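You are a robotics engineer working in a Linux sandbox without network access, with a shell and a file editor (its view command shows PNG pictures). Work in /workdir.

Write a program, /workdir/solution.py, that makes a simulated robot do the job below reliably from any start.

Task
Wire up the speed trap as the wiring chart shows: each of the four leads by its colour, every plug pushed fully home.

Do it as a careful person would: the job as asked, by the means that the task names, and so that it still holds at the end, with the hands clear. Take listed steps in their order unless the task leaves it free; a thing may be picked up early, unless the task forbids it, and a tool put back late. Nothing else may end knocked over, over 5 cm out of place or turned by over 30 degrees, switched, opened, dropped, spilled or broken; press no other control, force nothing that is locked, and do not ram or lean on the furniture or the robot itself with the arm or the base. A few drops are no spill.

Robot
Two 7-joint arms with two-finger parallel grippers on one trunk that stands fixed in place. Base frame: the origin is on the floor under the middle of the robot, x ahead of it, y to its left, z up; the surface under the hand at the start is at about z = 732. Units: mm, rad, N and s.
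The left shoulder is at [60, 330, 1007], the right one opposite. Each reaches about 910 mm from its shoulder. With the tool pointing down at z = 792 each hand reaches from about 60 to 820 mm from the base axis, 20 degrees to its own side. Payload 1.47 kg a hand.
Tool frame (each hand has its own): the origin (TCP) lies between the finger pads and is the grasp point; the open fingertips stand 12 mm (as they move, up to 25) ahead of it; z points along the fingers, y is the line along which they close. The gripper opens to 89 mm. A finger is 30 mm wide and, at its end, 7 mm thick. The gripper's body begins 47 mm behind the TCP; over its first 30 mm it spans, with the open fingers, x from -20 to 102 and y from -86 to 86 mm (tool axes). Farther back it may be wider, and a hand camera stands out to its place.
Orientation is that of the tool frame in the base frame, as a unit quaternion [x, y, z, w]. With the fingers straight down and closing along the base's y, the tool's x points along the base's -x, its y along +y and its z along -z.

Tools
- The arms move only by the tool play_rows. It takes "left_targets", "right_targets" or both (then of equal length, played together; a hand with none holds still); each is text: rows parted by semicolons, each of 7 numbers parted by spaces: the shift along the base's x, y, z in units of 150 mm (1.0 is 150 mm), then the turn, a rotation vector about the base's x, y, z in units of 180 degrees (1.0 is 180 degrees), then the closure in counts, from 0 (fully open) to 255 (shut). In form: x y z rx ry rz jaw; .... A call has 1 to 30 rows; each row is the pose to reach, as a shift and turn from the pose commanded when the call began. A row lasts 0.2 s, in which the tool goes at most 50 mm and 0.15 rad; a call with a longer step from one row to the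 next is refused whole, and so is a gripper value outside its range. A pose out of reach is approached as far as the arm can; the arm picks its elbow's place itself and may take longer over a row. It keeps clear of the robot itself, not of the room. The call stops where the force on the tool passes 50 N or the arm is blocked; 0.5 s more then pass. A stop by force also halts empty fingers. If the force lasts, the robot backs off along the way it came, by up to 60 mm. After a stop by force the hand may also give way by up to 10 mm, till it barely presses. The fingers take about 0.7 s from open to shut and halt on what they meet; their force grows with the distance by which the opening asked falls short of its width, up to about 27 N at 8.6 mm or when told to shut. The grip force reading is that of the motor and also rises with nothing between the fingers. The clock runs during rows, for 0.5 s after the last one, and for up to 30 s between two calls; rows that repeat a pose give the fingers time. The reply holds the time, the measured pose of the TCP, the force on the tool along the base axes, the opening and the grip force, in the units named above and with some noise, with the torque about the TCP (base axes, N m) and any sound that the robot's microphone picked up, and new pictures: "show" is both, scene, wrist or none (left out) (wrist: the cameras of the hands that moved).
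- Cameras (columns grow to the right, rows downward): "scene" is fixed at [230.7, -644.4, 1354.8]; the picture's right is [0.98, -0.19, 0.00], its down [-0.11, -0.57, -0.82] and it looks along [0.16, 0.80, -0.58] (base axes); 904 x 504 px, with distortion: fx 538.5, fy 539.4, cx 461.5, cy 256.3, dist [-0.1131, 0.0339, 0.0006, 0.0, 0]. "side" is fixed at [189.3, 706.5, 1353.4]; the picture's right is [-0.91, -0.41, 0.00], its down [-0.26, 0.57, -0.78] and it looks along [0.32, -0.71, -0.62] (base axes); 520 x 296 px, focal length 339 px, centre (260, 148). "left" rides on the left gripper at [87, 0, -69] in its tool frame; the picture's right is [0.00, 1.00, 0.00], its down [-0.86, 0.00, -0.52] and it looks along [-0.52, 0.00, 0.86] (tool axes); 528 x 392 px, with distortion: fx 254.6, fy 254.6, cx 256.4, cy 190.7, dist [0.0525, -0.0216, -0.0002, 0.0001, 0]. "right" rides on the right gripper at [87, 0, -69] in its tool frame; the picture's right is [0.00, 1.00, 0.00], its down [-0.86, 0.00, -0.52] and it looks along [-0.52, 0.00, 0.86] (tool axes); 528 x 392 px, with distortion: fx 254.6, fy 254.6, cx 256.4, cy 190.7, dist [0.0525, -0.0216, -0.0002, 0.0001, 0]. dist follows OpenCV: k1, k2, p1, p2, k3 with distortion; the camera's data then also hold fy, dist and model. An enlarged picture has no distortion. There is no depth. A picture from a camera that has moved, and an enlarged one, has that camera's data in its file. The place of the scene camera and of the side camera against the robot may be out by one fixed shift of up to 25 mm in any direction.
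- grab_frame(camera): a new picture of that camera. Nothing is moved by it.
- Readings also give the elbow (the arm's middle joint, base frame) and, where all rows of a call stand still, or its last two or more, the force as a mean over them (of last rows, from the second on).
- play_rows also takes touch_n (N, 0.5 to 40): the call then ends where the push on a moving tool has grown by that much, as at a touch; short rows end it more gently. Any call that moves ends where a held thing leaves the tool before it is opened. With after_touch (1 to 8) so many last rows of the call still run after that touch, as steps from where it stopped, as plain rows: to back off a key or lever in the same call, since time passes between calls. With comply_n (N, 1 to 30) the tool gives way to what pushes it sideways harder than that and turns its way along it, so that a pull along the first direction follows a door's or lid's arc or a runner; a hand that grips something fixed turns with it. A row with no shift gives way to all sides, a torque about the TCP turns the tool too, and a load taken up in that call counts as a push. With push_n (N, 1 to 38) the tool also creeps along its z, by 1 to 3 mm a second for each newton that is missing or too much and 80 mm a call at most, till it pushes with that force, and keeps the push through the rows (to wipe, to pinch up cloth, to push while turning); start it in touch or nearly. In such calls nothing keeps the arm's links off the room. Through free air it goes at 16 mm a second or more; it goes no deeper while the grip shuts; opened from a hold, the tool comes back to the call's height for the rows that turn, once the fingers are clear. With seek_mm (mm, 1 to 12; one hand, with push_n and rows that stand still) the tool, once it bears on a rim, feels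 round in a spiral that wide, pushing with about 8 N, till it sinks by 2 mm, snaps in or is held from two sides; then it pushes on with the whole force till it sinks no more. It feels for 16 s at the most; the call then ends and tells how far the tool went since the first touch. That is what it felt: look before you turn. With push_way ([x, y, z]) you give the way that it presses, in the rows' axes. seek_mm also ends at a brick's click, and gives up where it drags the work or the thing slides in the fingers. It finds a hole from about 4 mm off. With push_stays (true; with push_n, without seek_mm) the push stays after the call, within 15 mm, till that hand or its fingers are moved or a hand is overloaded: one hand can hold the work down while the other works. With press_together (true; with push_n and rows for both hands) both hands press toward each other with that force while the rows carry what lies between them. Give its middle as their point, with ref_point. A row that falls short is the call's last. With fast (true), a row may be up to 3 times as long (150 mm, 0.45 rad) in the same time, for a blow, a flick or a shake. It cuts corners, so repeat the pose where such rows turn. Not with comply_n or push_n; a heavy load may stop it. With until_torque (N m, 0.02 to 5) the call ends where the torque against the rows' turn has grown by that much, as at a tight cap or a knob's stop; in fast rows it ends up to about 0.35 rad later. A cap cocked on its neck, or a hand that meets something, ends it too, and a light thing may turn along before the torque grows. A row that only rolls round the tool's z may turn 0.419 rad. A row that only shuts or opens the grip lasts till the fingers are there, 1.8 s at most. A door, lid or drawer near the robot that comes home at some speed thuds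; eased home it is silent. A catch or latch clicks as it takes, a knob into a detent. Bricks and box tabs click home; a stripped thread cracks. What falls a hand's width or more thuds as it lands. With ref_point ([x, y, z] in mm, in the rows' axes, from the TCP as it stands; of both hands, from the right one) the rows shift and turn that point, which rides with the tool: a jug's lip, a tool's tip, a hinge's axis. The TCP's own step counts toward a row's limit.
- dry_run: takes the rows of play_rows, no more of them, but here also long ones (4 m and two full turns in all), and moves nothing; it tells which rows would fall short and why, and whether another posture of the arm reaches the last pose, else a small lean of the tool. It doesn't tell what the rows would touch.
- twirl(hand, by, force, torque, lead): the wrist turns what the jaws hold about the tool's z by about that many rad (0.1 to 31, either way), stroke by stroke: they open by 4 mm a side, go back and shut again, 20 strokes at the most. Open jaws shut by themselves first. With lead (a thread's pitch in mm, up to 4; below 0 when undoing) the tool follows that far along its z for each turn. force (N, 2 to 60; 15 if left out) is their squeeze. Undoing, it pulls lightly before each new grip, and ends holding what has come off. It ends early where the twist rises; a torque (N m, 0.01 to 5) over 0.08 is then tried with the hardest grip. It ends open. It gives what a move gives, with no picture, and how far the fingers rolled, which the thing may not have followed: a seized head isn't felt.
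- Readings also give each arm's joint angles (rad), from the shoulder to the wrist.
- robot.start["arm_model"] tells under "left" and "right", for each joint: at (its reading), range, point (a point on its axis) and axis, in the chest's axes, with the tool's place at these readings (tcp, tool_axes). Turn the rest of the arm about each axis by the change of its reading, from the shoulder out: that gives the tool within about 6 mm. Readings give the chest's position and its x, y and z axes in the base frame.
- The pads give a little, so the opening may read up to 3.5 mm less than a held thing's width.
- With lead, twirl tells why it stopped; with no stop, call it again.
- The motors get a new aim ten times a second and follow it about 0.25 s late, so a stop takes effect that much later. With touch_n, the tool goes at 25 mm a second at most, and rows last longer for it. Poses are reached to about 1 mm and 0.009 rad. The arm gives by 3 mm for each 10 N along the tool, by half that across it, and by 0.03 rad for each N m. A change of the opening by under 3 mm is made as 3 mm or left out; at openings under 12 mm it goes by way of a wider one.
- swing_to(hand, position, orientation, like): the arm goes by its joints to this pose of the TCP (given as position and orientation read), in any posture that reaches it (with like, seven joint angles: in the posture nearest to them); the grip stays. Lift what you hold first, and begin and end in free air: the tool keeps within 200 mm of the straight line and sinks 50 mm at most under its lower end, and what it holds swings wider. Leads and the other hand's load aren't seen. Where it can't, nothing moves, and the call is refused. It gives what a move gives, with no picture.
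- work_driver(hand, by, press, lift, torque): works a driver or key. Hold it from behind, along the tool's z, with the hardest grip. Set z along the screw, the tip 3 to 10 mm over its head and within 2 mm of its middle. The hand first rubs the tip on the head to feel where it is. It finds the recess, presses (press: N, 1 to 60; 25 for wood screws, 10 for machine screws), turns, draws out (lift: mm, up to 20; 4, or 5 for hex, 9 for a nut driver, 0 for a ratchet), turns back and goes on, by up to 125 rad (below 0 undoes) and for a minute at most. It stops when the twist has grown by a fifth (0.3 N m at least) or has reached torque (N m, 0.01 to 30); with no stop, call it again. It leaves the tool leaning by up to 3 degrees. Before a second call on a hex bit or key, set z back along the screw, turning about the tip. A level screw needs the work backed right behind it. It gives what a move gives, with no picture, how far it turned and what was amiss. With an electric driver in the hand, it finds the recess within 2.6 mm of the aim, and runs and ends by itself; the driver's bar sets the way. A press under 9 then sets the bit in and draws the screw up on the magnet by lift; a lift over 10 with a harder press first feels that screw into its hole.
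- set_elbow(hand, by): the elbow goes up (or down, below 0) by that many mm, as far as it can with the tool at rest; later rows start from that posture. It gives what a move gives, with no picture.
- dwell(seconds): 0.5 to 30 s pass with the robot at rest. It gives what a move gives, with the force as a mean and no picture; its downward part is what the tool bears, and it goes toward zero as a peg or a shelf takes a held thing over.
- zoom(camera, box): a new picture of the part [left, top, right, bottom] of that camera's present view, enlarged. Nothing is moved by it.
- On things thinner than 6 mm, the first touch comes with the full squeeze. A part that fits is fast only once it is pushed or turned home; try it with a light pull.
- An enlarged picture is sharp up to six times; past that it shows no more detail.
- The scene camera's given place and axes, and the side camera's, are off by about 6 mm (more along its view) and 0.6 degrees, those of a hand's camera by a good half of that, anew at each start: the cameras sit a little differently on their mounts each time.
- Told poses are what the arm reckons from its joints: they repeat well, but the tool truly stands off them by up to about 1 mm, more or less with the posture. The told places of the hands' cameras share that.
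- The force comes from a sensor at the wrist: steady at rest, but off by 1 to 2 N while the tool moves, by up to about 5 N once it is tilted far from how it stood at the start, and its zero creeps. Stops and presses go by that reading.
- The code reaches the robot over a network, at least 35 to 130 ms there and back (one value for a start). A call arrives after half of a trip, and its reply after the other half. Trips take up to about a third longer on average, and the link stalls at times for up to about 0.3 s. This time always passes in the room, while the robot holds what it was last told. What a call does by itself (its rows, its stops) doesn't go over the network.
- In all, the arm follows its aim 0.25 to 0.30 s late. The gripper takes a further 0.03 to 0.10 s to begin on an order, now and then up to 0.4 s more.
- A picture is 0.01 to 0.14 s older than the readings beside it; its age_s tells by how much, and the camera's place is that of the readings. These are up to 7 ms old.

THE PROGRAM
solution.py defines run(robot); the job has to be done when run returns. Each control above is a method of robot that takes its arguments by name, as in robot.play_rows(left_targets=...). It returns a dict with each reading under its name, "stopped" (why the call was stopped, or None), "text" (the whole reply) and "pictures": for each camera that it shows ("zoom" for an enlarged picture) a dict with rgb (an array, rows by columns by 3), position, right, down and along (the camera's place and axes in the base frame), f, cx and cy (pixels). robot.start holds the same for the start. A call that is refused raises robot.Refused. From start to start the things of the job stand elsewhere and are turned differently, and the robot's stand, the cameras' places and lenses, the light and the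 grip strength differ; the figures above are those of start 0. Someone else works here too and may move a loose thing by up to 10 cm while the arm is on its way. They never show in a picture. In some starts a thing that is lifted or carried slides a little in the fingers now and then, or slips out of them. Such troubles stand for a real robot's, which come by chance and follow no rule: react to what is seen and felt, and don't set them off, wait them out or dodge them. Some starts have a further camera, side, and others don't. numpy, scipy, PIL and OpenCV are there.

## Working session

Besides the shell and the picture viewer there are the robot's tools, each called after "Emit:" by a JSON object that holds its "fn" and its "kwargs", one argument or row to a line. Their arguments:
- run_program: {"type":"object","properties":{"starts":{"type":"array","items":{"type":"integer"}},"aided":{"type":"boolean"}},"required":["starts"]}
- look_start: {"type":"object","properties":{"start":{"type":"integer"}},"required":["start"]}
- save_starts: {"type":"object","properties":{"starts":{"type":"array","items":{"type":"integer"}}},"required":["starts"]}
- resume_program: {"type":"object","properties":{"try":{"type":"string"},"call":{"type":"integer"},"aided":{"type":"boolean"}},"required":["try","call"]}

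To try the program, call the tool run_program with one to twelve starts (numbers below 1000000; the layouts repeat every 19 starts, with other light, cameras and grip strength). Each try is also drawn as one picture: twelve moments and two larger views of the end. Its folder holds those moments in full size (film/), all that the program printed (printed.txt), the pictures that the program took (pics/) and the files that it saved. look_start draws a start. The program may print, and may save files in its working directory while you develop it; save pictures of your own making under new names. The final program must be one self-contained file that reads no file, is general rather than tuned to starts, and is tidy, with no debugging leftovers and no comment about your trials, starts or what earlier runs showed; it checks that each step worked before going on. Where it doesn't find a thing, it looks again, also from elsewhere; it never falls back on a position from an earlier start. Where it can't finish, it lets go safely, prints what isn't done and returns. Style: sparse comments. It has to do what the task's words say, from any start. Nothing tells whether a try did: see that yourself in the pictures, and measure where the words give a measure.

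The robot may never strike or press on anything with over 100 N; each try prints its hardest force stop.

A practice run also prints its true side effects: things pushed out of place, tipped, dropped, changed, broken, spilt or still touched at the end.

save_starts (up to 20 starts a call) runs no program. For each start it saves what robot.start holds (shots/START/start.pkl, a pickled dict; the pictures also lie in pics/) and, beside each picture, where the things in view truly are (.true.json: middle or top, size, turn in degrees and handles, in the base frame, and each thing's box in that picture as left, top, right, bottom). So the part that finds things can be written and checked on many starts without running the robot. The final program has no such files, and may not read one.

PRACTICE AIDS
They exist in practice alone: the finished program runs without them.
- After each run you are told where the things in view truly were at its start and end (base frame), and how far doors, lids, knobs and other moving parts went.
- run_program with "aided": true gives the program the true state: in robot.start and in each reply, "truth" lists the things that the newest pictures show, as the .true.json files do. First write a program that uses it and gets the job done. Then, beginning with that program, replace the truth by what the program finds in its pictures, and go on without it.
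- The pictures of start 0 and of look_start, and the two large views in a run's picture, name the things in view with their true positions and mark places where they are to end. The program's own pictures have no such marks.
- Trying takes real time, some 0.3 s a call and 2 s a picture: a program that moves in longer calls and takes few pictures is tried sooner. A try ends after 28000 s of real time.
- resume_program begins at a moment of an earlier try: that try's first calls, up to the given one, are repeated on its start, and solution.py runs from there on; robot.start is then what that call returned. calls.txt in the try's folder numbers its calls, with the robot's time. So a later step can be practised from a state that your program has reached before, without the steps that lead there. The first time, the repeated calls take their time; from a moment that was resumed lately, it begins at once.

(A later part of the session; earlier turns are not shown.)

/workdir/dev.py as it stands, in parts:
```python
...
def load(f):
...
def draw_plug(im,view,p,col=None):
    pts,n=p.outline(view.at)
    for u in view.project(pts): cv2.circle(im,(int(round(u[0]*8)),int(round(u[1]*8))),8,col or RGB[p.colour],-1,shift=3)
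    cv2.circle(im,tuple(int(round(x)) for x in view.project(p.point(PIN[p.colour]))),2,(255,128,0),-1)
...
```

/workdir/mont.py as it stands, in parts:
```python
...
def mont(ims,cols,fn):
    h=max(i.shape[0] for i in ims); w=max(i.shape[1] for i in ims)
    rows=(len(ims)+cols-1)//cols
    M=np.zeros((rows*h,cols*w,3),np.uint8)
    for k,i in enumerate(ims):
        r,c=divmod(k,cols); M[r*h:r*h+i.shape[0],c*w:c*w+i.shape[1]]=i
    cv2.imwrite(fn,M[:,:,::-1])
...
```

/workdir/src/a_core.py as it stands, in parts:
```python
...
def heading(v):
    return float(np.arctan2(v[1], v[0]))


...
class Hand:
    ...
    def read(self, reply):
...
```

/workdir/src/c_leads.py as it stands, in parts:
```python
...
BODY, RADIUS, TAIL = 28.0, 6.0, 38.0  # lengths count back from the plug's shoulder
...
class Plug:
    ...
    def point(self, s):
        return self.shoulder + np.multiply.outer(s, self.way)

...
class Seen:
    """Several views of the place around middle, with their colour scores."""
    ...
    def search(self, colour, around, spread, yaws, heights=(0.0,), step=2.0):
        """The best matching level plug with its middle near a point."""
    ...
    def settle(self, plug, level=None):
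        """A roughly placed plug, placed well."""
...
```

View /workdir/v/a.png

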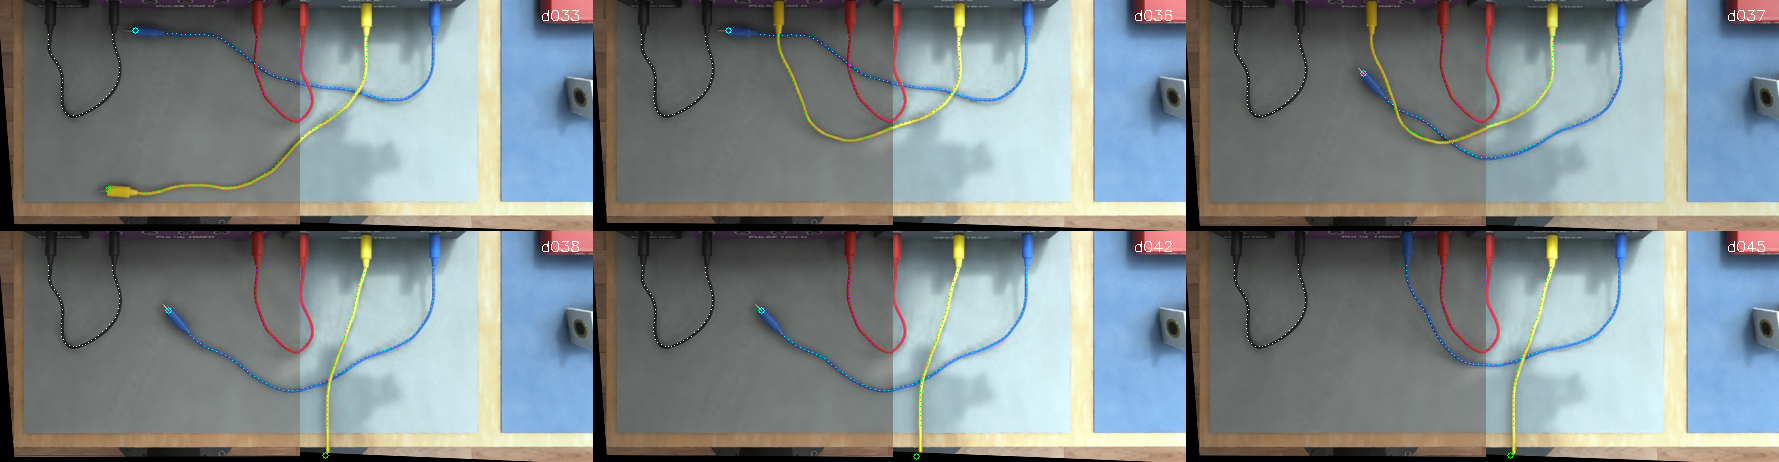

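```bash
cd /workdir && ls runs/015_start5 | head -5; ls runs/015_start5/film runs/015_start5/pics | head -30; grep -n -E "36[0-9]\.[0-9]" runs/015_start5/calls.txt | cut -c1-400; for s in 1 2 5 6 7 9 13 15 17 18; do grep -A2 "pushed.*snap" runs/015_start$s/log.txt | grep -E "^    . \[.* 8[0-9]\.[0-9]?\] off" | cut -c1-120; done | awk '{print}' | sort -t'[' -k2 | head -90
```

```text
calls.txt
d001_leads.pkl
d001_survey.pkl
d002_leads.pkl
d002_survey.pkl
runs/015_start5/film:
00_0s.png
01_23s.png
02_64s.png
03_95s.png
04_129s.png
05_179s.png
06_254s.png
07_326s.png
08_407s.png
09_505s.png
10_656s.png
11_812s.png

runs/015_start5/pics:
000_left.json
000_left.png
000_right.json
000_right.png
000_scene.json
000_scene.png
000_side.json
000_side.png
004_left.json
004_left.png
006_left.json
006_left.png
008_left.json
008_left.png
011_left.json
197:197 362.9 s play_rows
198:198 365.6 s play_rows
199:199 367.4 s play_rows
200:200 368.9 s play_rows
201:201 369.9 s play_rows
    r [ -15.1 -168.5   88.1] off [ 0.6 -2.2 -5.3] 0.006 w 20.2 0.1 F [-13.29932438   0.24077176  -8.4       ] j7 -2.845 
    r [ -21.2 -239.7   85.5] off [ 7.2  1.2 -0.6] 0.009 w 20.2 0.1 F [-2.80090653 -0.29141486 -2.3       ] j7 -3.028  t 
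    r [ -21.6 -165.1   84.9] off [ 0.3 -0.1 -0.3] 0.0 w 19.9 0.0 F [ 1.99999692e-01 -3.51168774e-04 -1.00000000e+00] j7 
    r [ -21.7 -239.    85.5] off [ 6.8 -1.8  0.5] 0.016 w 19.9 0.1 F [-3.80069648 -0.39332718 -2.4       ] j7 -2.761  t 
    r [ -21.8 -319.5   86.1] off [ 5.8 -0.   2.3] 0.013 w 19.9 0.1 F [ 0.29982395 -0.1005266  -1.3       ] j7 -2.976  t 
    r [ -21.9 -239.5   86.5] off [-0.   0.4  0.1] 0.002 w 20.8 0.0 F [ 0.20002619 -0.3999869   0.6       ] j7 -2.484  t 
    r [ -22.2 -164.    84.6] off [ 6.9 -0.9 -0.5] 0.022 w 20.0 0.4 F [-7.00042642  0.69572258 -3.9       ] j7 -2.651  t 
    r [ -22.3 -239.1   84.3] off [ 7.7 -0.5 -0.8] 0.018 w 20.0 0.0 F [-3.8001215   0.19767801 -2.7       ] j7 -2.819  t 
    r [ -22.4 -319.2   84.7] off [ 6.8 -0.2 -1. ] 0.016 w 20.7 0.0 F [-2.90143306 -0.49161591 -2.1       ] j7 -2.991  t 
    r [ -22.5 -164.7   84.9] off [ 8.  -8.7 -3.6] 0.019 w 20.0 0.1 F [-7.59998034 -0.30049761 -5.1       ] j7 -2.375  t 
    r [ -22.5 -166.4   84.6] off [ 7.4 -0.9 -3.5] 0.017 w 20.1 0.1 F [-4.10065419  0.8970146  -3.4       ] j7 -2.595  t 
    r [ -22.5 -319.9   85.8] off [ 8.2 -0.6  2.1] 0.012 w 20.0 0.0 F [-3.79999344 -0.10024881 -1.4       ] j7 -2.69  t 5
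    r [ -22.6 -164.4   85.5] off [ 7.4 -0.8 -2.8] 0.014 w 20.1 0.0 F [-5.00171332 -0.58554576 -2.7       ] j7 -2.66  t 3
    r [ -22.7 -240.3   85.2] off [8.4 0.2 0.3] 0.019 w 20.9 0.1 F [-2.39994351 -1.10012324 -1.1       ] j7 -2.817  t 500
    r [ -23.  -239.9   86.1] off [ 0.2 -0.4  0.3] 0.002 w 20.8 0.1 F [ 0.19956309  0.60014546 -0.4       ] j7 -2.73  t 4
    r [ -23.1 -320.3   85.9] off [ 7.4 -1.5  1.4] 0.018 w 20.0 0.1 F [-0.29999882  0.00084076 -0.3       ] j7 -2.515  t 
    r [ -23.1 -321.7   83.8] off [ 7.8  0.  -1. ] 0.024 w 20.1 0.0 F [-3.10029041  0.39774282 -1.8       ] j7 -2.981  t 
    r [ -23.2 -165.5   84.6] off [ 7.7 -0.6  0.2] 0.016 w 19.8 0.1 F [-3.29996303  0.3004064  -2.2       ] j7 -2.656  t 
    r [ -23.2 -238.2   85.4] off [ 0.4  0.  -0.2] 0.0 w 20.7 0.1 F [-0.00231228 -0.79999666  0.6       ] j7 -2.747  t 47
    r [ -23.4 -240.5   85.8] off [ 8.5 -0.4  0.7] 0.02 w 20.0 0.0 F [-2.50027043 -0.0929933  -2.7       ] j7 -3.047  t 6
    r [ -23.5 -163.3   85.6] off [ 7.4 -0.8 -1. ] 0.014 w 20.9 0.1 F [-4.1014484   0.27950138 -2.5       ] j7 -2.562  t 
    r [ -23.5 -165.1   85.6] off [ 9.  -0.3 -0.5] 0.011 w 20.0 0.1 F [-3.09996919 -0.60015918 -2.7       ] j7 -2.587  t 
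    r [ -23.8 -320.5   84.7] off [ 8.5 -0.8  0.1] 0.016 w 19.5 0.1 F [-1.7998522   1.20022166 -1.4       ] j7 -2.978  t 
    r [ -23.9 -238.4   85.2] off [ 8.4  0.  -1.7] 0.018 w 20.2 0.1 F [-3.00096227  0.18500125 -1.9       ] j7 -2.798  t 
    r [ -23.9 -318.2   84.7] off [ 8.9 -0.7  0.5] 0.017 w 20.2 0.1 F [-0.30049613  0.09849913  0.1       ] j7 -2.979  t 
    r [ -25.2 -239.2   85.2] off [2.4 0.7 0. ] 0.009 w 19.8 0.1 F [ 2.46303063e-05  1.99999998e-01 -6.00000000e-01] j7 -
    r [ -25.2 -320.3   85.9] off [9.1 0.2 2.8] 0.022 w 20.0 0.0 F [-0.29996405 -0.7000154   0.        ] j7 -2.939  t 417
    r [-20.1  84.6  84.4] off [ 6.  -3.1 -1.2] 0.025 w 20.7 0.0 F [-12.49945398   0.32194759  -4.3       ] j7 -2.199  t 
    l [-21.  158.   84.5] off [ 6.4  0.6 -1. ] 0.018 w 20.0 0.0 F [-4.50042776 -0.19013137 -2.3       ] j7 -2.374  t 135
    l [-21.7 -84.8  85.1] off [ 7.9  0.1 -1.1] 0.014 w 20.1 0.2 F [-4.40008937  0.09598707 -1.1       ] j7 -2.112  t 282
    l [-21.7 156.9  85.1] off [ 6.7  0.8 -2. ] 0.015 w 19.5 0.0 F [-3.69974715 -0.5018675  -3.2       ] j7 -2.904  t 126
    r [-21.8  84.3  88.3] off [ 7.4 -4.  -0.9] 0.018 w 20.5 0.6 F [-8.59934647  0.22636336 -5.        ] j7 -2.222  t 203
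    r [-21.8  84.7  85.2] off [ 6.8  1.1 -1.8] 0.015 w 20.1 0.1 F [-5.89997536  0.01705304 -1.4       ] j7 -2.115  t 196
    l [-22.  157.7  84.8] off [7.5 0.1 0.9] 0.02 w 20.0 0.0 F [-0.49990023  0.10049755 -0.4       ] j7 -2.84  t 118.5 
    l [-22.1 -83.4  84.4] off [ 6.8 -0.6 -2.2] 0.02 w 20.0 0.0 F [-5.19929184 -0.21763366 -1.3       ] j7 -2.337  t 372.
    l [-22.1 157.4  84.8] off [ 7.4  0.2 -0.7] 0.018 w 20.2 0.0 F [-2.90059901 -0.39563286 -1.1       ] j7 -2.927  t 222
    l [-22.2 -84.7  84.6] off [ 7.8  0.5 -0.9] 0.014 w 20.0 0.1 F [-4.29959979  0.40427914 -1.5       ] j7 -2.543  t 306
    l [-22.4 -42.8  84.7] off [ 8.5 -0.5 -0.8] 0.021 w 20.1 0.0 F [-3.69945125 -0.60337423 -0.8       ] j7 -2.234  t 529
    l [-22.4 158.3  84.3] off [ 7.7 -0.1 -2.1] 0.015 w 20.8 0.0 F [-3.60000000e+00  1.31530543e-04 -2.50000000e+00] j7 -
    l [-22.5 -83.9  84.6] off [ 7.4  0.1 -0.7] 0.014 w 20.1 0.0 F [-5.39998904  0.3001973  -1.        ] j7 -2.204  t 304
    l [-22.6  -1.3  84.8] off [ 7.   0.1 -1.3] 0.018 w 20.2 0.1 F [-6.40046824  1.09727219 -1.6       ] j7 -2.068  t 681
    l [-22.6 -84.5  84.6] off [ 7.4 -1.4 -1.7] 0.009 w 20.2 0.0 F [-4.40014559 -0.09337456 -1.2       ] j7 -2.311  t 461
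    l [-22.8  -0.7  84.8] off [7.9 0.4 1.3] 0.016 w 20.0 0.0 F [-0.3995022   0.50039783  0.3       ] j7 -2.81  t 694.4 
    l [-22.8  -1.1  84.6] off [ 7.8 -0.5  0.2] 0.017 w 20.8 0.0 F [-2.39999969e+00 -1.21139494e-03 -1.90000000e+00] j7 -
    r [-22.8  83.5  86.8] off [ 7.9 -3.4  4.9] 0.021 w 20.0 0.1 F [-2.79914825  0.30784589 -1.6       ] j7 -2.25  t 283.
    l [-22.8 -84.9  84.3] off [ 7.6  0.5 -0.7] 0.016 w 19.9 0.0 F [-3.69967931 -0.40295529 -1.9       ] j7 -2.129  t 421
    r [-23.   84.   86.1] off [ 8.2 -3.9 -1.3] 0.014 w 20.8 1.0 F [-10.60005891   0.89930596  -6.7       ] j7 -2.082  t 
    l [-23.  -42.4  84.6] off [ 7.9 -0.1 -1.4] 0.018 w 20.0 0.2 F [-4.99998798  0.0109646  -2.8       ] j7 -2.086  t 743
    l [-23.  -85.2  84.4] off [ 7.9 -0.6 -1.8] 0.02 w 19.8 0.0 F [-4.19994899 -0.10211993 -1.4       ] j7 -2.335  t 342.
    l [-23.1   0.8  85.3] off [ 7.9 -0.8  0.4] 0.014 w 20.0 0.1 F [-4.29861875 -0.41458033 -1.2       ] j7 -2.494  t 754
    l [-23.1  -0.6  85.3] off [7.9 0.3 1.1] 0.014 w 19.9 0.0 F [-5.00007828  0.09600616 -2.4       ] j7 -2.501  t 711.9 
    l [-23.1 -42.9  84.6] off [ 7.2 -0.4 -2.5] 0.013 w 20.9 0.1 F [-7.00042557  0.99701648 -2.2       ] j7 -2.128  t 627
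    l [-23.1 -83.2  85.2] off [ 8.2  0.6 -1.1] 0.015 w 20.9 0.1 F [-3.60048787 -0.69748629 -0.9       ] j7 -2.3  t 355.9
    l [-23.1 -84.6  84.9] off [ 8.  -1.1 -1.2] 0.02 w 20.0 0.0 F [-4.59976965  0.1100872  -0.7       ] j7 -2.018  t 526.
    l [-23.1 157.2  83.3] off [7.3 0.  2.8] 0.02 w 20.2 0.0 F [-5.90016995  0.39748536 -3.4       ] j7 -2.409  t 140.2 
    l [-23.2  -0.6  85.1] off [ 7.8 -2.6  3.8] 0.032 w 20.0 0.0 F [-4.29867391  0.60942812 -2.1       ] j7 -2.318  t 833
    l [-23.2 -42.9  84.7] off [ 7.9 -0.1 -0.6] 0.022 w 19.6 0.1 F [-3.90015851  0.19688476 -1.8       ] j7 -2.372  t 790
    l [-23.2 159.1  85.2] off [ 8.5 -1.  -1.2] 0.018 w 20.0 0.1 F [-2.69999934e+00  1.88515311e-03 -2.10000000e+00] j7 -
    l [-23.3  -0.   85.1] off [ 8.3 -0.3  1.4] 0.011 w 20.1 0.0 F [-4.20001827 -0.49984655 -1.        ] j7 -2.416  t 597
    r [-23.4  84.3  87.2] off [ 8.8 -0.1 -2.1] 0.021 w 20.0 0.2 F [-3.90001026  0.19979974 -2.7       ] j7 -2.091  t 176
    l [-23.4 -43.1  84.5] off [ 8.6  0.  -0.3] 0.01 w 19.8 0.0 F [-3.20010054  0.19838478 -1.        ] j7 -2.316  t 583.
    l [-23.4 -85.1  85.1] off [ 8.  -1.5 -1.2] 0.016 w 20.2 0.1 F [-2.59978666 -0.50110809 -4.        ] j7 -1.979  t 295
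    l [-23.6  -0.6  84.3] off [ 8.5 -0.1 -0.2] 0.013 w 20.5 0.0 F [-2.80225546 -1.49578218 -1.3       ] j7 -2.52  t 731.
    l [-23.8 -41.   84.9] off [ 8.7 -0.  -0.7] 0.013 w 20.4 0.0 F [-2.70055791 -0.79811465 -1.2       ] j7 -2.269  t 551
    l [-23.8 -42.6  84.2] off [ 8.7  0.2 -0.8] 0.017 w 20.9 0.1 F [-4.10044708 -0.29382606 -1.1       ] j7 -2.41  t 662.
    l [-23.9  -0.7  84.7] off [ 9.8 -1.2  3.6] 0.025 w 20.1 0.0 F [-3.79954241 -0.50346547 -1.8       ] j7 -2.562  t 709
    r [-23.9  82.6  84.3] off [ 8.3 -0.2 -0.6] 0.016 w 20.1 0.4 F [-4.69985314 -0.20342196 -1.3       ] j7 -2.135  t 184
    l [-24.  157.1  84.7] off [ 8.4 -0.5 -0.1] 0.02 w 19.9 0.0 F [-2.80039849  0.49776331 -1.6       ] j7 -2.873  t 161.
    l [-24.1 -41.9  84.8] off [ 9.   0.7 -0.5] 0.015 w 20.1 0.5 F [-2.50004384 -1.19990866 -1.        ] j7 -2.293  t 538
    r [-24.4  83.5  84.5] off [8.6 4.9 6.3] 0.033 w 19.8 0.1 F [-6.29998764  0.10077585 -4.7       ] j7 -2.114  t 227.4 
    l [-25.  158.9  83.4] off [ 9.1 -0.3  1.3] 0.024 w 20.0 0.0 F [-2.69930621 -0.20915538 -1.4       ] j7 -2.89  t 122.
    r [-25.9  85.6  85.1] off [ 8.1  0.9 -2.5] 0.016 w 20.2 0.1 F [-4.19944765 -0.1209935  -1.1       ] j7 -2.114  t 320
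```

```bash
cd /workdir && cat t6.py dev.py mont.py; grep -m3 "it sank" runs/015_start17/log.txt | cut -c1-50; grep -n -E " (50[5-9]|51[0-9]|52[0-9])\.[0-9] s" runs/015_start17/calls.txt; ls runs/015_start17/*held*
```

```text
exec(open('dev.py').read())
ims=[]
for pat in sys.argv[1:]:
  for f in sorted(glob.glob(pat)):
    d=load(f); v=d['views'][0]; at,ax=d['pose']; im=(255*(v.rgb/255.)**.75).astype(np.uint8)
    p=Plug(d['colour'],at+ax@[-GRIP_BACK,0,GRIP_DEPTH],-ax[:,0]); draw_plug(im,v,p)
    c=v.project(p.point(-8.0)).astype(int); im=np.pad(im,((150,150),(150,150),(0,0)))[c[1]+150-150:c[1]+150+190,c[0]+150-90:c[0]+150+90].copy()
    cv2.putText(im,f.split('start')[1][:8],(2,12),0,.4,(255,255,255),1); ims.append(im)
mont(ims,9,'v/a.png')
import glob,pickle,sys,time
for f in sorted(glob.glob('/workdir/src/[a-z]_*.py')): exec(compile(open(f).read(),f,'exec'))
from mont import mont
def dbg(*a): pass
def dbg_save(*a,**k): pass
def load(f):
    d=pickle.load(open(glob.glob(f)[0],'rb'))
    if 'views' in d:
        out=[]
        for w in d['views']:
            if isinstance(w,dict): v=View.__new__(View); v.__dict__.update(w)
            else:
                P=Frame(*d['panel']); v=View(w[0],P); v.at=P.local(w[1]); v.axes=P.axes.T@w[2]
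            out.append(v)
        d['views']=out
    if 'plug' in d: d['plug']=Plug(**d['plug'])
    return d
MID=np.array([-140,-150,0])
RGB={'black':(255,255,255),'red':(255,0,255),'blue':(0,255,255),'yellow':(0,255,0)}
def draw_plug(im,view,p,col=None):
    pts,n=p.outline(view.at)
    for u in view.project(pts): cv2.circle(im,(int(round(u[0]*8)),int(round(u[1]*8))),8,col or RGB[p.colour],-1,shift=3)
    cv2.circle(im,tuple(int(round(x)) for x in view.project(p.point(PIN[p.colour]))),2,(255,128,0),-1)
def scoreim(sc):
    return (np.clip(np.nan_to_num(sc[...,:4])@np.array([[.8,.8,.8],[.8,0,0],[0,.2,1],[.7,.6,0]]),0,1)*255).astype(np.uint8)
def top(views,z=4,mm=1.3):
    Xs,Ys=np.meshgrid(np.arange(10,-290,-mm),np.arange(240,-530,-mm),indexing='ij'); pts=np.stack([Xs,Ys,0*Xs+z],-1)
    a,b=(v.sample(v.rgb,pts) for v in views[4:6])
    return np.where((Ys>-150)[...,None],a,b)
def toppx(p,mm=1.3): return int((240-p[1])/mm),int((10-p[0])/mm)
def leads_of(d):
    seen=Seen(d['views'],MID); V=seen.volume(); home=d.get('home',set())
    return seen,V,{c:find_lead(seen,V[...,k],c,[Plug(c,[0,SOCKETS[s],36],X,1.) for s in WIRING[c] if s in home]) for k,c in enumerate(COLOURS)}
import pickle,cv2,numpy as np,sys
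def mont(ims,cols,fn):
    h=max(i.shape[0] for i in ims); w=max(i.shape[1] for i in ims)
    rows=(len(ims)+cols-1)//cols
    M=np.zeros((rows*h,cols*w,3),np.uint8)
    for k,i in enumerate(ims):
        r,c=divmod(k,cols); M[r*h:r*h+i.shape[0],c*w:c*w+i.shape[1]]=i
    cv2.imwrite(fn,M[:,:,::-1])
if __name__=='__main__':
    D=[pickle.load(open(f'shots/{s}/start.pkl','rb')) for s in range(19)]
    for s,d in enumerate(D):
        print(s,list(d['pictures']),[p['rgb'].shape[:2] for p in d['pictures'].values()],d['left_position'],d['right_position'],d['pictures']['scene']['position'],d['pictures']['left']['f'])
    for g in range(0,19,4):
        ims=[]
        for s in range(g,min(19,g+4)):
            im=D[s]['pictures']['scene']['rgb'].copy(); cv2.putText(im,str(s),(10,30),0,1,(255,0,0),2); ims.append(im)
        mont(ims,2,f'v/scene{g}.png')
    l [-34.2 158.4  55.1] off [ 5.3 -0.2  1.2] 0.0
    l [-31.2 -83.7  54.6] off [7.2 0.9 1.8] 0.084 
    r [ -35.  -239.9   55.2] off [ 8.6  0.5 -0. ] 
292:292 506.8 s play_rows
293:293 508.6 s play_rows
294:294 508.6 s zoom
295:295 510.9 s play_rows
296:296 520.9 s play_rows
297:297 523.5 s play_rows
298:298 526.2 s play_rows
299:299 528.0 s play_rows
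300:300 529.1 s play_rows
runs/015_start17/d004_held.pkl
runs/015_start17/d008_held.pkl
runs/015_start17/d012_held.pkl
runs/015_start17/d015_held.pkl
runs/015_start17/d019_held.pkl
runs/015_start17/d023_held.pkl
runs/015_start17/d026_held.pkl
runs/015_start17/d030_held.pkl
runs/015_start17/d033_held.pkl
runs/015_start17/d037_held.pkl
```

```bash
cd /workdir && R=runs/015_start; python3 t6.py "${R}17/d023_held.pkl" "${R}17/d026_held.pkl" "${R}17/d030_held.pkl" "${R}17/d037_held.pkl" "${R}7/d017_held.pkl" "${R}7/d020_held.pkl" "${R}2/d012_held.pkl" "${R}2/d015_held.pkl" "${R}15/d027_held.pkl" "${R}15/d033_held.pkl" "${R}16/d005_held.pkl" "${R}16/d011_held.pkl" "${R}16/d022_held.pkl" "${R}9/d005_held.pkl" "${R}9/d008_held.pkl" "${R}13/d007_held.pkl" "${R}13/d018_held.pkl" "${R}5/d012_held.pkl"
```

```text
(no output)
```

View /workdir/v/a.png

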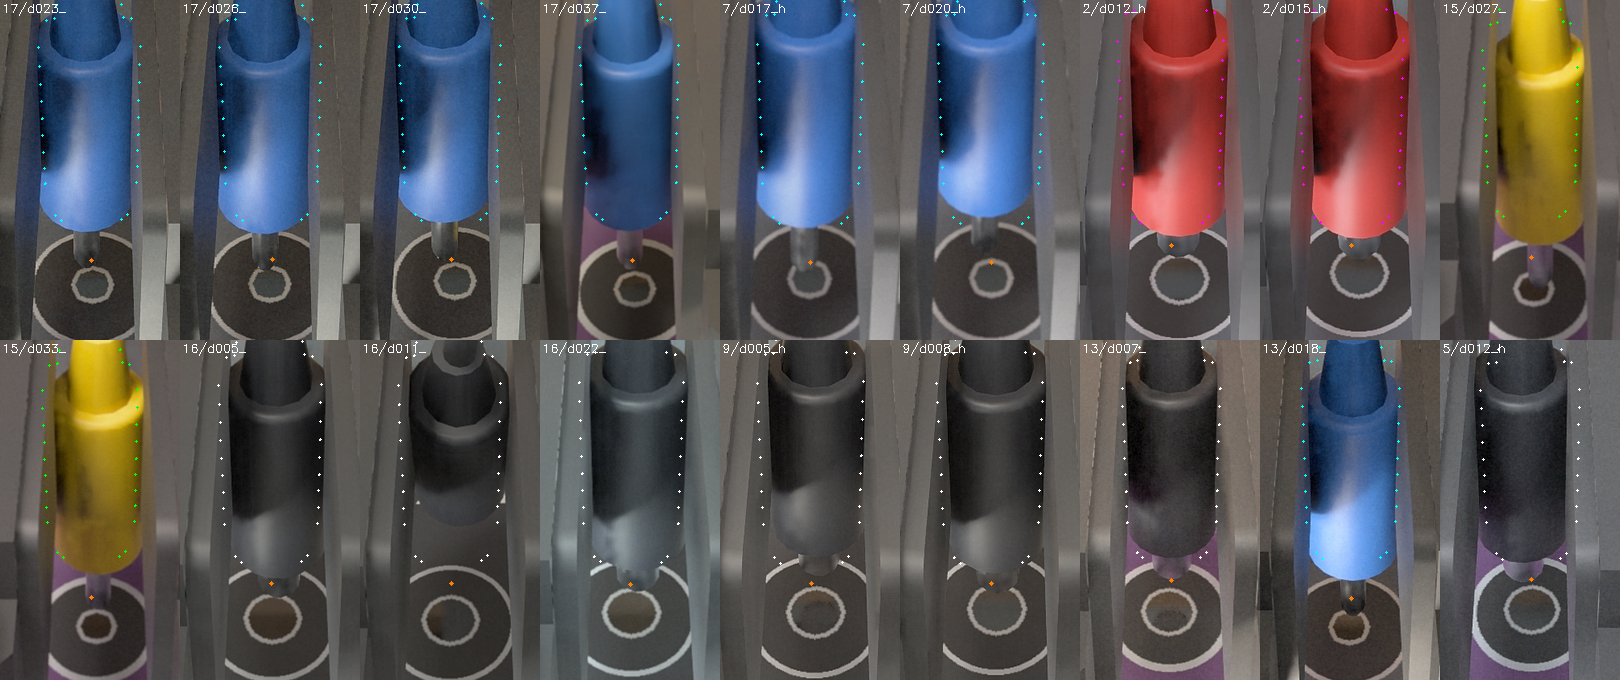

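```bash
cd /workdir && cat > probe1.py <<'EOF'
import numpy as np
from scipy.spatial.transform import Rotation as R
def run(robot):
    s=robot.start
    h='right' if s['right_finger_force']>10 else 'left'
    p0=np.array(s[h+'_position']); 
    def show(tag,o):
        rv=(R.from_quat(o[h+'_orientation'])*R.from_quat(s[h+'_orientation']).inv()).as_rotvec()
        print(tag,np.round(np.array(o[h+'_position'])-p0,1),np.round(rv,3),o.get(h+'_mean force',o[h+'_contact_force']),o[h+'_ft_torque'],o[h+'_gripper_width'],[l for l in o['text'].splitlines() if l.startswith(('heard','stop'))])
    show('start',s)
    for k in range(14):
        o=robot.play_rows(**{h+'_targets':';'.join([f'{2/150} 0 0 0 0 0 255']*3)})
        show(k,o)
        if 'heard' in o['text'] or o[h+'_contact_force'][0]<-26: break
EOF
cp probe1.py solution.py
```

```text
(no output)
```

Emit:
{"fn": "resume_program", "kwargs": {
  "try": "015_start17",
  "call": 295
}}

```text
start 17: the program ran to its end; ended at 522 s after 9 calls; force stops 0; side effects: st blue lead b is still touched; picture: runs/016_start17/film.png
truly, at the start (base frame, mm): yellow lead middle [225.0, -1.0, 735.0]; yellow plug middle [223.0, 227.0, 738.0], turned 7.0 degrees; yellow plug middle [227.0, -229.0, 738.0], turned 22.0 degrees; blue lead middle [421.0, -55.0, 735.0]; blue plug middle [444.0, 180.0, 738.0], turned 1.0 degrees; blue plug middle [405.0, -290.0, 738.0], turned -1.0 degrees; red lead middle [397.0, -153.0, 738.0]; red plug middle [459.0, -10.0, 738.0], turned 160.0 degrees; red plug middle [339.0, -297.0, 738.0], turned -22.0 degrees; black lead middle [404.0, 52.0, 736.0]; black plug middle [363.0, 202.0, 738.0], turned 12.0 degrees; black plug middle [459.0, -94.0, 738.0], turned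 -147.0 degrees
truly, at the end (base frame, mm): yellow lead middle [317.0, -16.0, 743.0]; yellow plug middle [242.0, 197.0, 738.0], turned -165.0 degrees; yellow plug middle [458.0, -168.0, 768.0], turned 82.0 degrees; blue lead middle [394.0, -75.0, 741.0]; blue plug middle [440.0, 152.0, 738.0], turned -15.0 degrees; blue plug middle [458.0, -248.0, 768.0], turned -92.0 degrees; red lead middle [372.0, -54.0, 760.0]; red plug middle [456.0, -12.0, 768.0], turned 90.0 degrees; red plug middle [456.0, -93.0, 768.0], turned 90.0 degrees; black lead middle [372.0, 198.0, 752.0]; black plug middle [455.0, 230.0, 767.0], turned -73.0 degrees; black plug middle [455.0, 156.0, 769.0], turned -85.0 degrees; scrap tray middle [500.0, -450.0, 746.0], turned -90.0 degrees; new coil middle [360.0, -450.0, 755.0], turned -82.0 degrees; wiring chart middle [786.0, -12.0, 923.0], turned -88.0 degrees
start [0. 0. 0.] [0. 0. 0.] [-0.4, 1.2, -0.9] [-0.01, -0.01, 0.04] 12.0 ["stopped in row 8 (right hand): the force on the tool changed by as much as was asked; the commanded pose now lies on the row's line, as far along as the tool got"]
0 [ 1.  -0.1  0.4] [ 0.002  0.008 -0.002] [-2.29, 2.33, -0.76] [-0.02, 0.09, 0.1] 12.0 []
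1 [ 2.4 -0.1  0. ] [ 0.002  0.008 -0.004] [-4.74, 1.74, 1.39] [-0.02, -0.01, 0.06] 12.0 []
2 [ 4.7 -0.1  0.1] [ 0.002  0.006 -0.004] [-4.26, 1.58, 0.67] [-0.02, -0.01, 0.06] 12.0 []
3 [5.6 0.2 0.2] [ 0.002  0.008 -0.004] [-4.46, 1.85, 0.06] [-0.02, 0.03, 0.06] 12.0 []
4 [ 6.5 -0.1  0.1] [ 0.002  0.008 -0.002] [-8.19, 2.76, 3.36] [-0.01, -0.05, 0.09] 12.0 []
5 [ 7.1 -0.2  0.3] [ 0.002  0.01  -0.002] [-10.66, 2.46, 4.59] [0.0, 0.01, 0.08] 12.0 []
6 [7.8 0.1 0.1] [-0.     0.012 -0.002] [-13.35, 1.98, 5.78] [-0.01, -0.01, 0.07] 12.0 []
7 [ 8.6  0.  -0.1] [-0.     0.018 -0.002] [-15.2, 1.63, 4.83] [-0.04, 0.05, 0.05] 12.0 []
8 [12.4 -0.2 -0.4] [-0.     0.016 -0.002] [-10.3, 2.68, 2.56] [0.01, 0.06, 0.06] 12.0 ['heard: snap']
```

```bash
cd /workdir && cat > probe1.py <<'EOF'
import numpy as np
from scipy.spatial.transform import Rotation as R
def run(robot):
    s=robot.start
    h='right' if s['right_finger_force']>10 else 'left'
    p0=np.array(s[h+'_position']); last=[s]
    def rv(o): return (R.from_quat(o[h+'_orientation'])*R.from_quat(s[h+'_orientation']).inv()).as_rotvec()
    def show(tag,o):
        last[0]=o
        print(tag,o['clock'],np.round(np.array(o[h+'_position'])-p0,1),np.round(rv(o),3),o.get(h+'_mean force',o[h+'_contact_force']),o[h+'_ft_torque'],[l[:70] for l in o['text'].splitlines() if l.startswith(('heard','stop','the '))])
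    def rel(tag,d,n=1,hold=1,spin=(0,0,0),**k):
        rows=[' '.join(f'{v:.6f}' for v in np.r_[np.array(d)*min(i/n,1)/150,np.array(spin)*min(i/n,1)/np.pi])+' 255' for i in range(1,n+hold+1)]
        show(tag,robot.play_rows(**{h+'_targets':';'.join(rows)},**k))
    def to(tag,p):
        for _ in range(2): rel(tag,p0+p-last[0][h+'_position'],2,spin=-rv(last[0]))
    W=dict(push_way=[1,0,0])
    for dy,dz in ((0,1),(0,2),(0,3),(0,-1),(0,-2),(-1,0),(-2,0),(-3,0),(1,0),(2,0)):
        rel('back',(-12,0,0),3); 
        rel('side',p0+[-6,dy,dz]-last[0][h+'_position'],2,spin=-rv(last[0]))
        rel(f'PUSH {dy} {dz}',(0,0,0),hold=8,push_n=7,**W)
    for k in (dict(ref_point=[37,0,-19.5]),dict()):
        rel('back',(-12,0,0),3); 
        rel('side',p0+[-6,0,3]-last[0][h+'_position'],2,spin=-rv(last[0]))
        rel('push',(0,0,0),hold=5,push_n=3,**W)
        rel(f'SEEK {k}',(0,0,0),hold=8,push_n=5,seek_mm=4,**W,**k)
EOF
cp probe1.py solution.py
```

```text
(no output)
```

Emit:
{"fn": "resume_program", "kwargs": {
  "try": "015_start17",
  "call": 295
}}

```text
start 17: the program ran to its end; ended at 578 s after 38 calls; force stops 0; side effects: st blue lead b is still touched; picture: runs/017_start17/film.png
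truly, at the start (base frame, mm): yellow lead middle [225.0, -1.0, 735.0]; yellow plug middle [223.0, 227.0, 738.0], turned 7.0 degrees; yellow plug middle [227.0, -229.0, 738.0], turned 22.0 degrees; blue lead middle [421.0, -55.0, 735.0]; blue plug middle [444.0, 180.0, 738.0], turned 1.0 degrees; blue plug middle [405.0, -290.0, 738.0], turned -1.0 degrees; red lead middle [397.0, -153.0, 738.0]; red plug middle [459.0, -10.0, 738.0], turned 160.0 degrees; red plug middle [339.0, -297.0, 738.0], turned -22.0 degrees; black lead middle [404.0, 52.0, 736.0]; black plug middle [363.0, 202.0, 738.0], turned 12.0 degrees; black plug middle [459.0, -94.0, 738.0], turned -147.0 degrees
truly, at the end (base frame, mm): yellow lead middle [317.0, -16.0, 743.0]; yellow plug middle [242.0, 197.0, 738.0], turned -165.0 degrees; yellow plug middle [458.0, -168.0, 768.0], turned 82.0 degrees; blue lead middle [392.0, -75.0, 742.0]; blue plug middle [439.0, 152.0, 738.0], turned -15.0 degrees; blue plug middle [452.0, -248.0, 769.0], turned -76.0 degrees; red lead middle [372.0, -54.0, 760.0]; red plug middle [456.0, -93.0, 768.0], turned 90.0 degrees; black lead middle [372.0, 198.0, 752.0]; black plug middle [455.0, 230.0, 767.0], turned -73.0 degrees; black plug middle [455.0, 156.0, 769.0], turned -85.0 degrees; scrap tray middle [500.0, -450.0, 746.0], turned -90.0 degrees; new coil middle [360.0, -450.0, 755.0], turned -82.0 degrees; wiring chart middle [786.0, -12.0, 923.0], turned -88.0 degrees
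    0.01  0.  ] [-5.4, 0.75, 0.08] [0.0, 0.03, 0.03] []
back 537.2 [-9.4  0.3 -2.4] [-0.     0.002 -0.002] [0.0, 0.2, -0.7] [-0.02, 0.01, 0.01] []
side 538.4 [-6.4 -1.5  0.2] [-0.     0.002 -0.002] [-0.2, 0.2, -0.5] [-0.03, -0.04, 0.0] []
PUSH -1 0 540.8 [-0.8 -0.3  0. ] [-0.006  0.002  0.002] [-5.79, 1.23, 2.28] [-0.08, 0.0, 0.02] []
back 542.2 [-9.5 -0.8  0.1] [-0.006 -0.004 -0.   ] [-0.1, 0.1, -0.7] [-0.02, -0.02, 0.01] []
side 543.4 [-6.5 -2.6 -0.3] [ 0.002 -0.002 -0.   ] [-0.4, 0.3, -0.7] [-0.04, -0.06, 0.0] []
PUSH -2 0 545.8 [-1.5 -2.8 -1. ] [0.002 0.01  0.004] [-5.64, 0.37, 0.68] [-0.03, 0.03, 0.02] []
back 547.2 [-9.4 -2.6  0.4] [0.002 0.002 0.002] [-0.1, 0.5, -0.8] [-0.07, -0.02, 0.01] []
side 548.4 [-7.  -3.1  0.4] [0.002 0.002 0.   ] [0.0, 0.6, -0.7] [-0.08, 0.0, 0.0] []
PUSH -3 0 550.8 [-1.8 -3.2 -1.7] [-0.     0.014  0.004] [-5.7, 0.75, -0.15] [-0.03, 0.08, 0.03] []
back 552.2 [-9.7 -3.2 -0.4] [0.002 0.002 0.002] [-0.3, 0.6, -1.0] [-0.09, -0.06, 0.01] []
side 553.5 [-6.2  1.5  0.5] [0.002 0.002 0.002] [-0.4, 0.5, -0.2] [-0.07, -0.05, 0.0] []
PUSH 1 0 555.9 [-0.8  0.2 -0.1] [-0.     0.004  0.   ] [-5.67, -0.62, 2.45] [-0.1, -0.03, -0.04] []
back 557.2 [-9.8  1.5  0.1] [ 0.002 -0.002 -0.   ] [-0.3, 0.8, -0.6] [-0.12, -0.04, 0.01] []
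side 558.4 [-6.2  2.2 -0.3] [-0.008 -0.004  0.002] [-0.3, 0.5, -0.9] [-0.07, -0.05, 0.0] []
PUSH 2 0 560.8 [1.9 0.7 0.4] [-0.01   0.002 -0.006] [-4.56, -1.49, 1.67] [-0.15, -0.05, -0.11] []
back 562.2 [-7.9  1.9  0.7] [-0.008 -0.004  0.002] [0.0, 0.4, -0.8] [-0.05, 0.0, 0.0] []
side 563.4 [-5.7 -0.1  3. ] [ 0.002 -0.002 -0.   ] [-0.2, 0.5, -0.8] [-0.07, -0.03, 0.0] []
push 565.2 [-0.5  0.   1.4] [0.002 0.006 0.   ] [-1.09, 0.28, -1.12] [-0.07, 0.08, -0.01] []
SEEK {'ref_point': [37, 0, -19.5]} 570.0 [ 6.1 -0.3 -0.1] [ 0.002 -0.018  0.002] [-4.44, 1.22, -1.34] [-0.07, -0.01, 0.01] ['the right tool went since the first touch: [6.6, -0.1, -1.5]', 'stopped in row 9 (right hand): it sank and bears again, or is held fro']
back 571.4 [-5.9 -0.1 -0.2] [ 0.002 -0.02   0.002] [-0.2, 0.2, -0.8] [-0.02, -0.04, 0.01] []
side 572.6 [-5.8 -0.1  3.1] [-0.002 -0.004 -0.   ] [-0.1, 0.4, -0.6] [-0.06, -0.03, 0.0] []
push 574.4 [-1.1  0.1  1.8] [-0.002  0.004  0.   ] [-0.97, 0.38, -1.14] [-0.07, 0.09, -0.01] []
SEEK {} 577.5 [ 6.1 -0.1  1. ] [0.006 0.012 0.   ] [-4.19, 0.18, -1.6] [-0.06, 0.0, 0.0] ['the right tool went since the first touch: [7.1, -0.2, -0.8]', 'stopped in row 9 (right hand): it sank and bears again, or is held fro']
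```

```bash
cd /workdir && grep PUSH runs/017_start17/printed.txt | cut -c1-130
```

```text
PUSH 0 1 515.9 [5.4 0.1 0. ] [-0.002  0.006 -0.002] [-2.88, 0.23, -0.85] [-0.1, 0.08, -0.01] []
PUSH 0 2 520.9 [5.4 0.1 0. ] [-0.     0.008  0.   ] [-3.52, 0.41, -1.16] [-0.07, 0.09, 0.02] []
PUSH 0 3 525.9 [2.7 0.  0.7] [-0.     0.012  0.   ] [-3.66, 0.68, -2.01] [-0.06, 0.09, 0.02] []
PUSH 0 -1 530.8 [-1.8 -0.1 -1.1] [-0.     0.008  0.   ] [-5.88, 0.63, 2.35] [-0.07, -0.07, 0.02] []
PUSH 0 -2 535.8 [-1.6 -0.3 -3.9] [-0.    0.01  0.  ] [-5.4, 0.75, 0.08] [0.0, 0.03, 0.03] []
PUSH -1 0 540.8 [-0.8 -0.3  0. ] [-0.006  0.002  0.002] [-5.79, 1.23, 2.28] [-0.08, 0.0, 0.02] []
PUSH -2 0 545.8 [-1.5 -2.8 -1. ] [0.002 0.01  0.004] [-5.64, 0.37, 0.68] [-0.03, 0.03, 0.02] []
PUSH -3 0 550.8 [-1.8 -3.2 -1.7] [-0.     0.014  0.004] [-5.7, 0.75, -0.15] [-0.03, 0.08, 0.03] []
PUSH 1 0 555.9 [-0.8  0.2 -0.1] [-0.     0.004  0.   ] [-5.67, -0.62, 2.45] [-0.1, -0.03, -0.04] []
PUSH 2 0 560.8 [1.9 0.7 0.4] [-0.01   0.002 -0.006] [-4.56, -1.49, 1.67] [-0.15, -0.05, -0.11] []
```

```bash
cd /workdir && grep -h swing runs/015_start{1,2,9,13}/log.txt | sort | uniq -c | sort -rn | head -8; grep -c swing runs/015_start*/log.txt | tr '\n' ' '; cat > probe1.py <<'EOF'
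import numpy as np
from scipy.spatial.transform import Rotation as R
PARKED = (0.2, -0.77, -0.43, 2.47, -0.3, 1.4, -2.8)
def run(robot):
    s=robot.start
    for h in ('left','right'):
        print(h,s[h+'_joint angles'],s[h+'_elbow'],s[h+'_position'])
        for dz in (0,40,-40):
            try:
                o=robot.swing_to(hand=h,position=list(np.array(s[h+'_position'])+[0,0,dz]),orientation=s[h+'_orientation'],like=list(PARKED)); print(dz,o[h+'_joint angles'],o[h+'_elbow']); break
            except robot.Refused as e: print(dz,e)
    try:
        o=robot.play_rows(left_targets='0.03 0 0 0 0 0 0;0.06 0 0 0 0 0 0',push_n=4,touch_n=5); print(o['stopped'],o['left_position'])
    except robot.Refused as e: print(e)
EOF
cp probe1.py solution.py
```

```text
      1     swing right [ 0.211 -0.784 -0.447  2.471 -0.314  1.407 -2.81 ]
      1     swing right [ 0.209 -0.777 -0.443  2.468 -0.311  1.408 -2.81 ]
      1     swing right [ 0.209 -0.775 -0.442  2.464 -0.311  1.412 -2.81 ]
      1     swing right [ 0.208 -0.78  -0.443  2.468 -0.312  1.408 -2.81 ]
      1     swing right [ 0.206 -0.773 -0.443  2.466 -0.307  1.408 -2.817]
      1     swing right [ 0.204 -0.775 -0.442  2.468 -0.311  1.408 -2.815]
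      1     swing right [ 0.204 -0.775 -0.442  2.464 -0.309  1.41  -2.813]
      1     swing right [ 0.204 -0.773 -0.44   2.466 -0.309  1.41  -2.812]
runs/015_start1/log.txt:1 runs/015_start13/log.txt:1 runs/015_start15/log.txt:3 runs/015_start16/log.txt:31 runs/015_start17/log.txt:1 runs/015_start18/log.txt:2 runs/015_start2/log.txt:17 runs/015_start4/log.txt:0 runs/015_start5/log.txt:2 runs/015_start6/log.txt:2 runs/015_start7/log.txt:14 runs/015_start9/log.txt:3 
```

Emit:
{"fn": "resume_program", "kwargs": {
  "try": "015_start4",
  "call": 36
}}

```text
start 4: the program ran to its end; ended at 53 s after 3 calls; force stops 0; side effects: none; picture: runs/018_start4/film.png
truly, at the start (base frame, mm): yellow lead middle [235.0, 2.0, 735.0]; yellow plug middle [244.0, 229.0, 738.0], turned 4.0 degrees; yellow plug middle [226.0, -226.0, 738.0], turned 17.0 degrees; blue lead middle [325.0, -62.0, 735.0]; blue plug middle [281.0, 169.0, 738.0], turned 27.0 degrees; blue plug middle [372.0, -293.0, 738.0], turned 8.0 degrees; red lead middle [353.0, -50.0, 736.0]; red plug middle [346.0, 102.0, 738.0], turned 18.0 degrees; red plug middle [327.0, -202.0, 738.0], turned 176.0 degrees; black lead middle [405.0, 51.0, 735.0]; black plug middle [387.0, 206.0, 738.0], turned 159.0 degrees; black plug middle [423.0, -103.0, 738.0], turned 33.0 degrees; wiring chart middle [778.0, 34.0, 923.0], turned -90.0 degrees; new coil middle [360.0, -400.0, 755.0], turned -82.0 degrees; scrap tray middle [500.0, -400.0, 746.0], turned -90.0 degrees
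truly, at the end (base frame, mm): yellow lead middle [235.0, 2.0, 735.0]; yellow plug middle [244.0, 229.0, 738.0], turned 4.0 degrees; yellow plug middle [226.0, -226.0, 738.0], turned 17.0 degrees; blue lead middle [325.0, -62.0, 735.0]; blue plug middle [281.0, 169.0, 738.0], turned 27.0 degrees; blue plug middle [372.0, -293.0, 738.0], turned 8.0 degrees; red lead middle [353.0, -50.0, 736.0]; red plug middle [346.0, 102.0, 738.0], turned 18.0 degrees; red plug middle [327.0, -202.0, 738.0], turned 176.0 degrees; black lead middle [405.0, 51.0, 735.0]; black plug middle [387.0, 206.0, 738.0], turned 159.0 degrees; black plug middle [423.0, -103.0, 738.0], turned 33.0 degrees; new coil middle [360.0, -400.0, 755.0], turned -82.0 degrees; clamp nut middle [464.0, -620.0, 804.0], turned -90.0 degrees; scrap tray middle [500.0, -400.0, 746.0], turned -90.0 degrees; clamp bridge middle [510.0, -620.0, 802.0], turned -90.0 degrees
left [0.379, -0.843, -0.55, 2.459, -0.407, 1.452, -2.705] [-106.1, 424.8, 1234.9] [320.4, 439.4, 1020.5]
0 [0.229, -0.787, -0.456, 2.468, -0.323, 1.41, -2.798] [-103.9, 392.1, 1246.8]
right [-2.327, 1.126, 2.391, 2.424, -0.668, 1.676, -2.393] [-84.2, -535.1, 1168.0] [319.0, -440.2, 1019.5]
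0 [0.209, -0.785, -0.45, 2.473, -0.314, 1.407, -2.812] [-105.0, -389.0, 1247.9]
None [329.2, 439.8, 1017.1]
```

```bash
cd /workdir && cat > t9.py <<'EOF'
# python3 t9.py files...  close-look pictures with the fitted plug
exec(open('dev.py').read())
ims=[]
for f in sys.argv[1:]:
    d=load(f); p=d['plug']; middle=p.point(-13.0); seen=Seen(d['views'],middle)
    q=seen.search(p.colour,middle,4,heading(p.way)+np.radians(np.arange(-9,10,3)),step=1); q=seen.settle(q,level=RADIUS if middle[2]<9 else None)
    print(f,np.round(middle,1),np.round(p.way,2),np.round(q.point(-13.0),1),np.round(q.way,2),round(q.score,2))
    for v in d['views']:
        im=(255*(v.rgb/255.)**.75).astype(np.uint8); draw_plug(im,v,q); ims.append(cv2.resize(im,(440,327)))
mont(ims,4,'v/a.png')
EOF
R=runs/015_start; python3 t9.py ${R}16/d004_close.pkl ${R}16/d007_close.pkl ${R}16/d010_close.pkl ${R}9/d004_close.pkl ${R}13/d006_close.pkl ${R}15/d029_close.pkl
```

```text
runs/015_start16/d004_close.pkl [-74.7  95.7   6.1] [-0.11  0.99  0.01] [-76.7  94.7   8.1] [-0.11  0.99  0.  ] 1.22
runs/015_start16/d007_close.pkl [-64.9 119.7  10.7] [ 0.29  0.87 -0.39] [-65.9 118.7  12. ] [ 0.3   0.88 -0.37] 0.83
runs/015_start16/d010_close.pkl [-85.3 137.6  10.1] [ 0.04  0.92 -0.39] [-86.3 137.6  12.1] [0.01 1.   0.  ] 0.92
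runs/015_start9/d004_close.pkl [-100.   91.    8.] [-0.17  0.98  0.  ] [-102.   91.   10.] [-0.17  0.98  0.  ] 1.13
runs/015_start13/d006_close.pkl [-113.4 -100.     7. ] [ 0.15 -0.99  0.01] [-114.4  -99.     9. ] [ 0.2  -0.98 -0.  ] 1.17
runs/015_start15/d029_close.pkl [-21.6  -0.5  35.2] [ 1.   -0.    0.05] [-20.3   0.4  35.3] [1.   0.   0.06] 1.0
```

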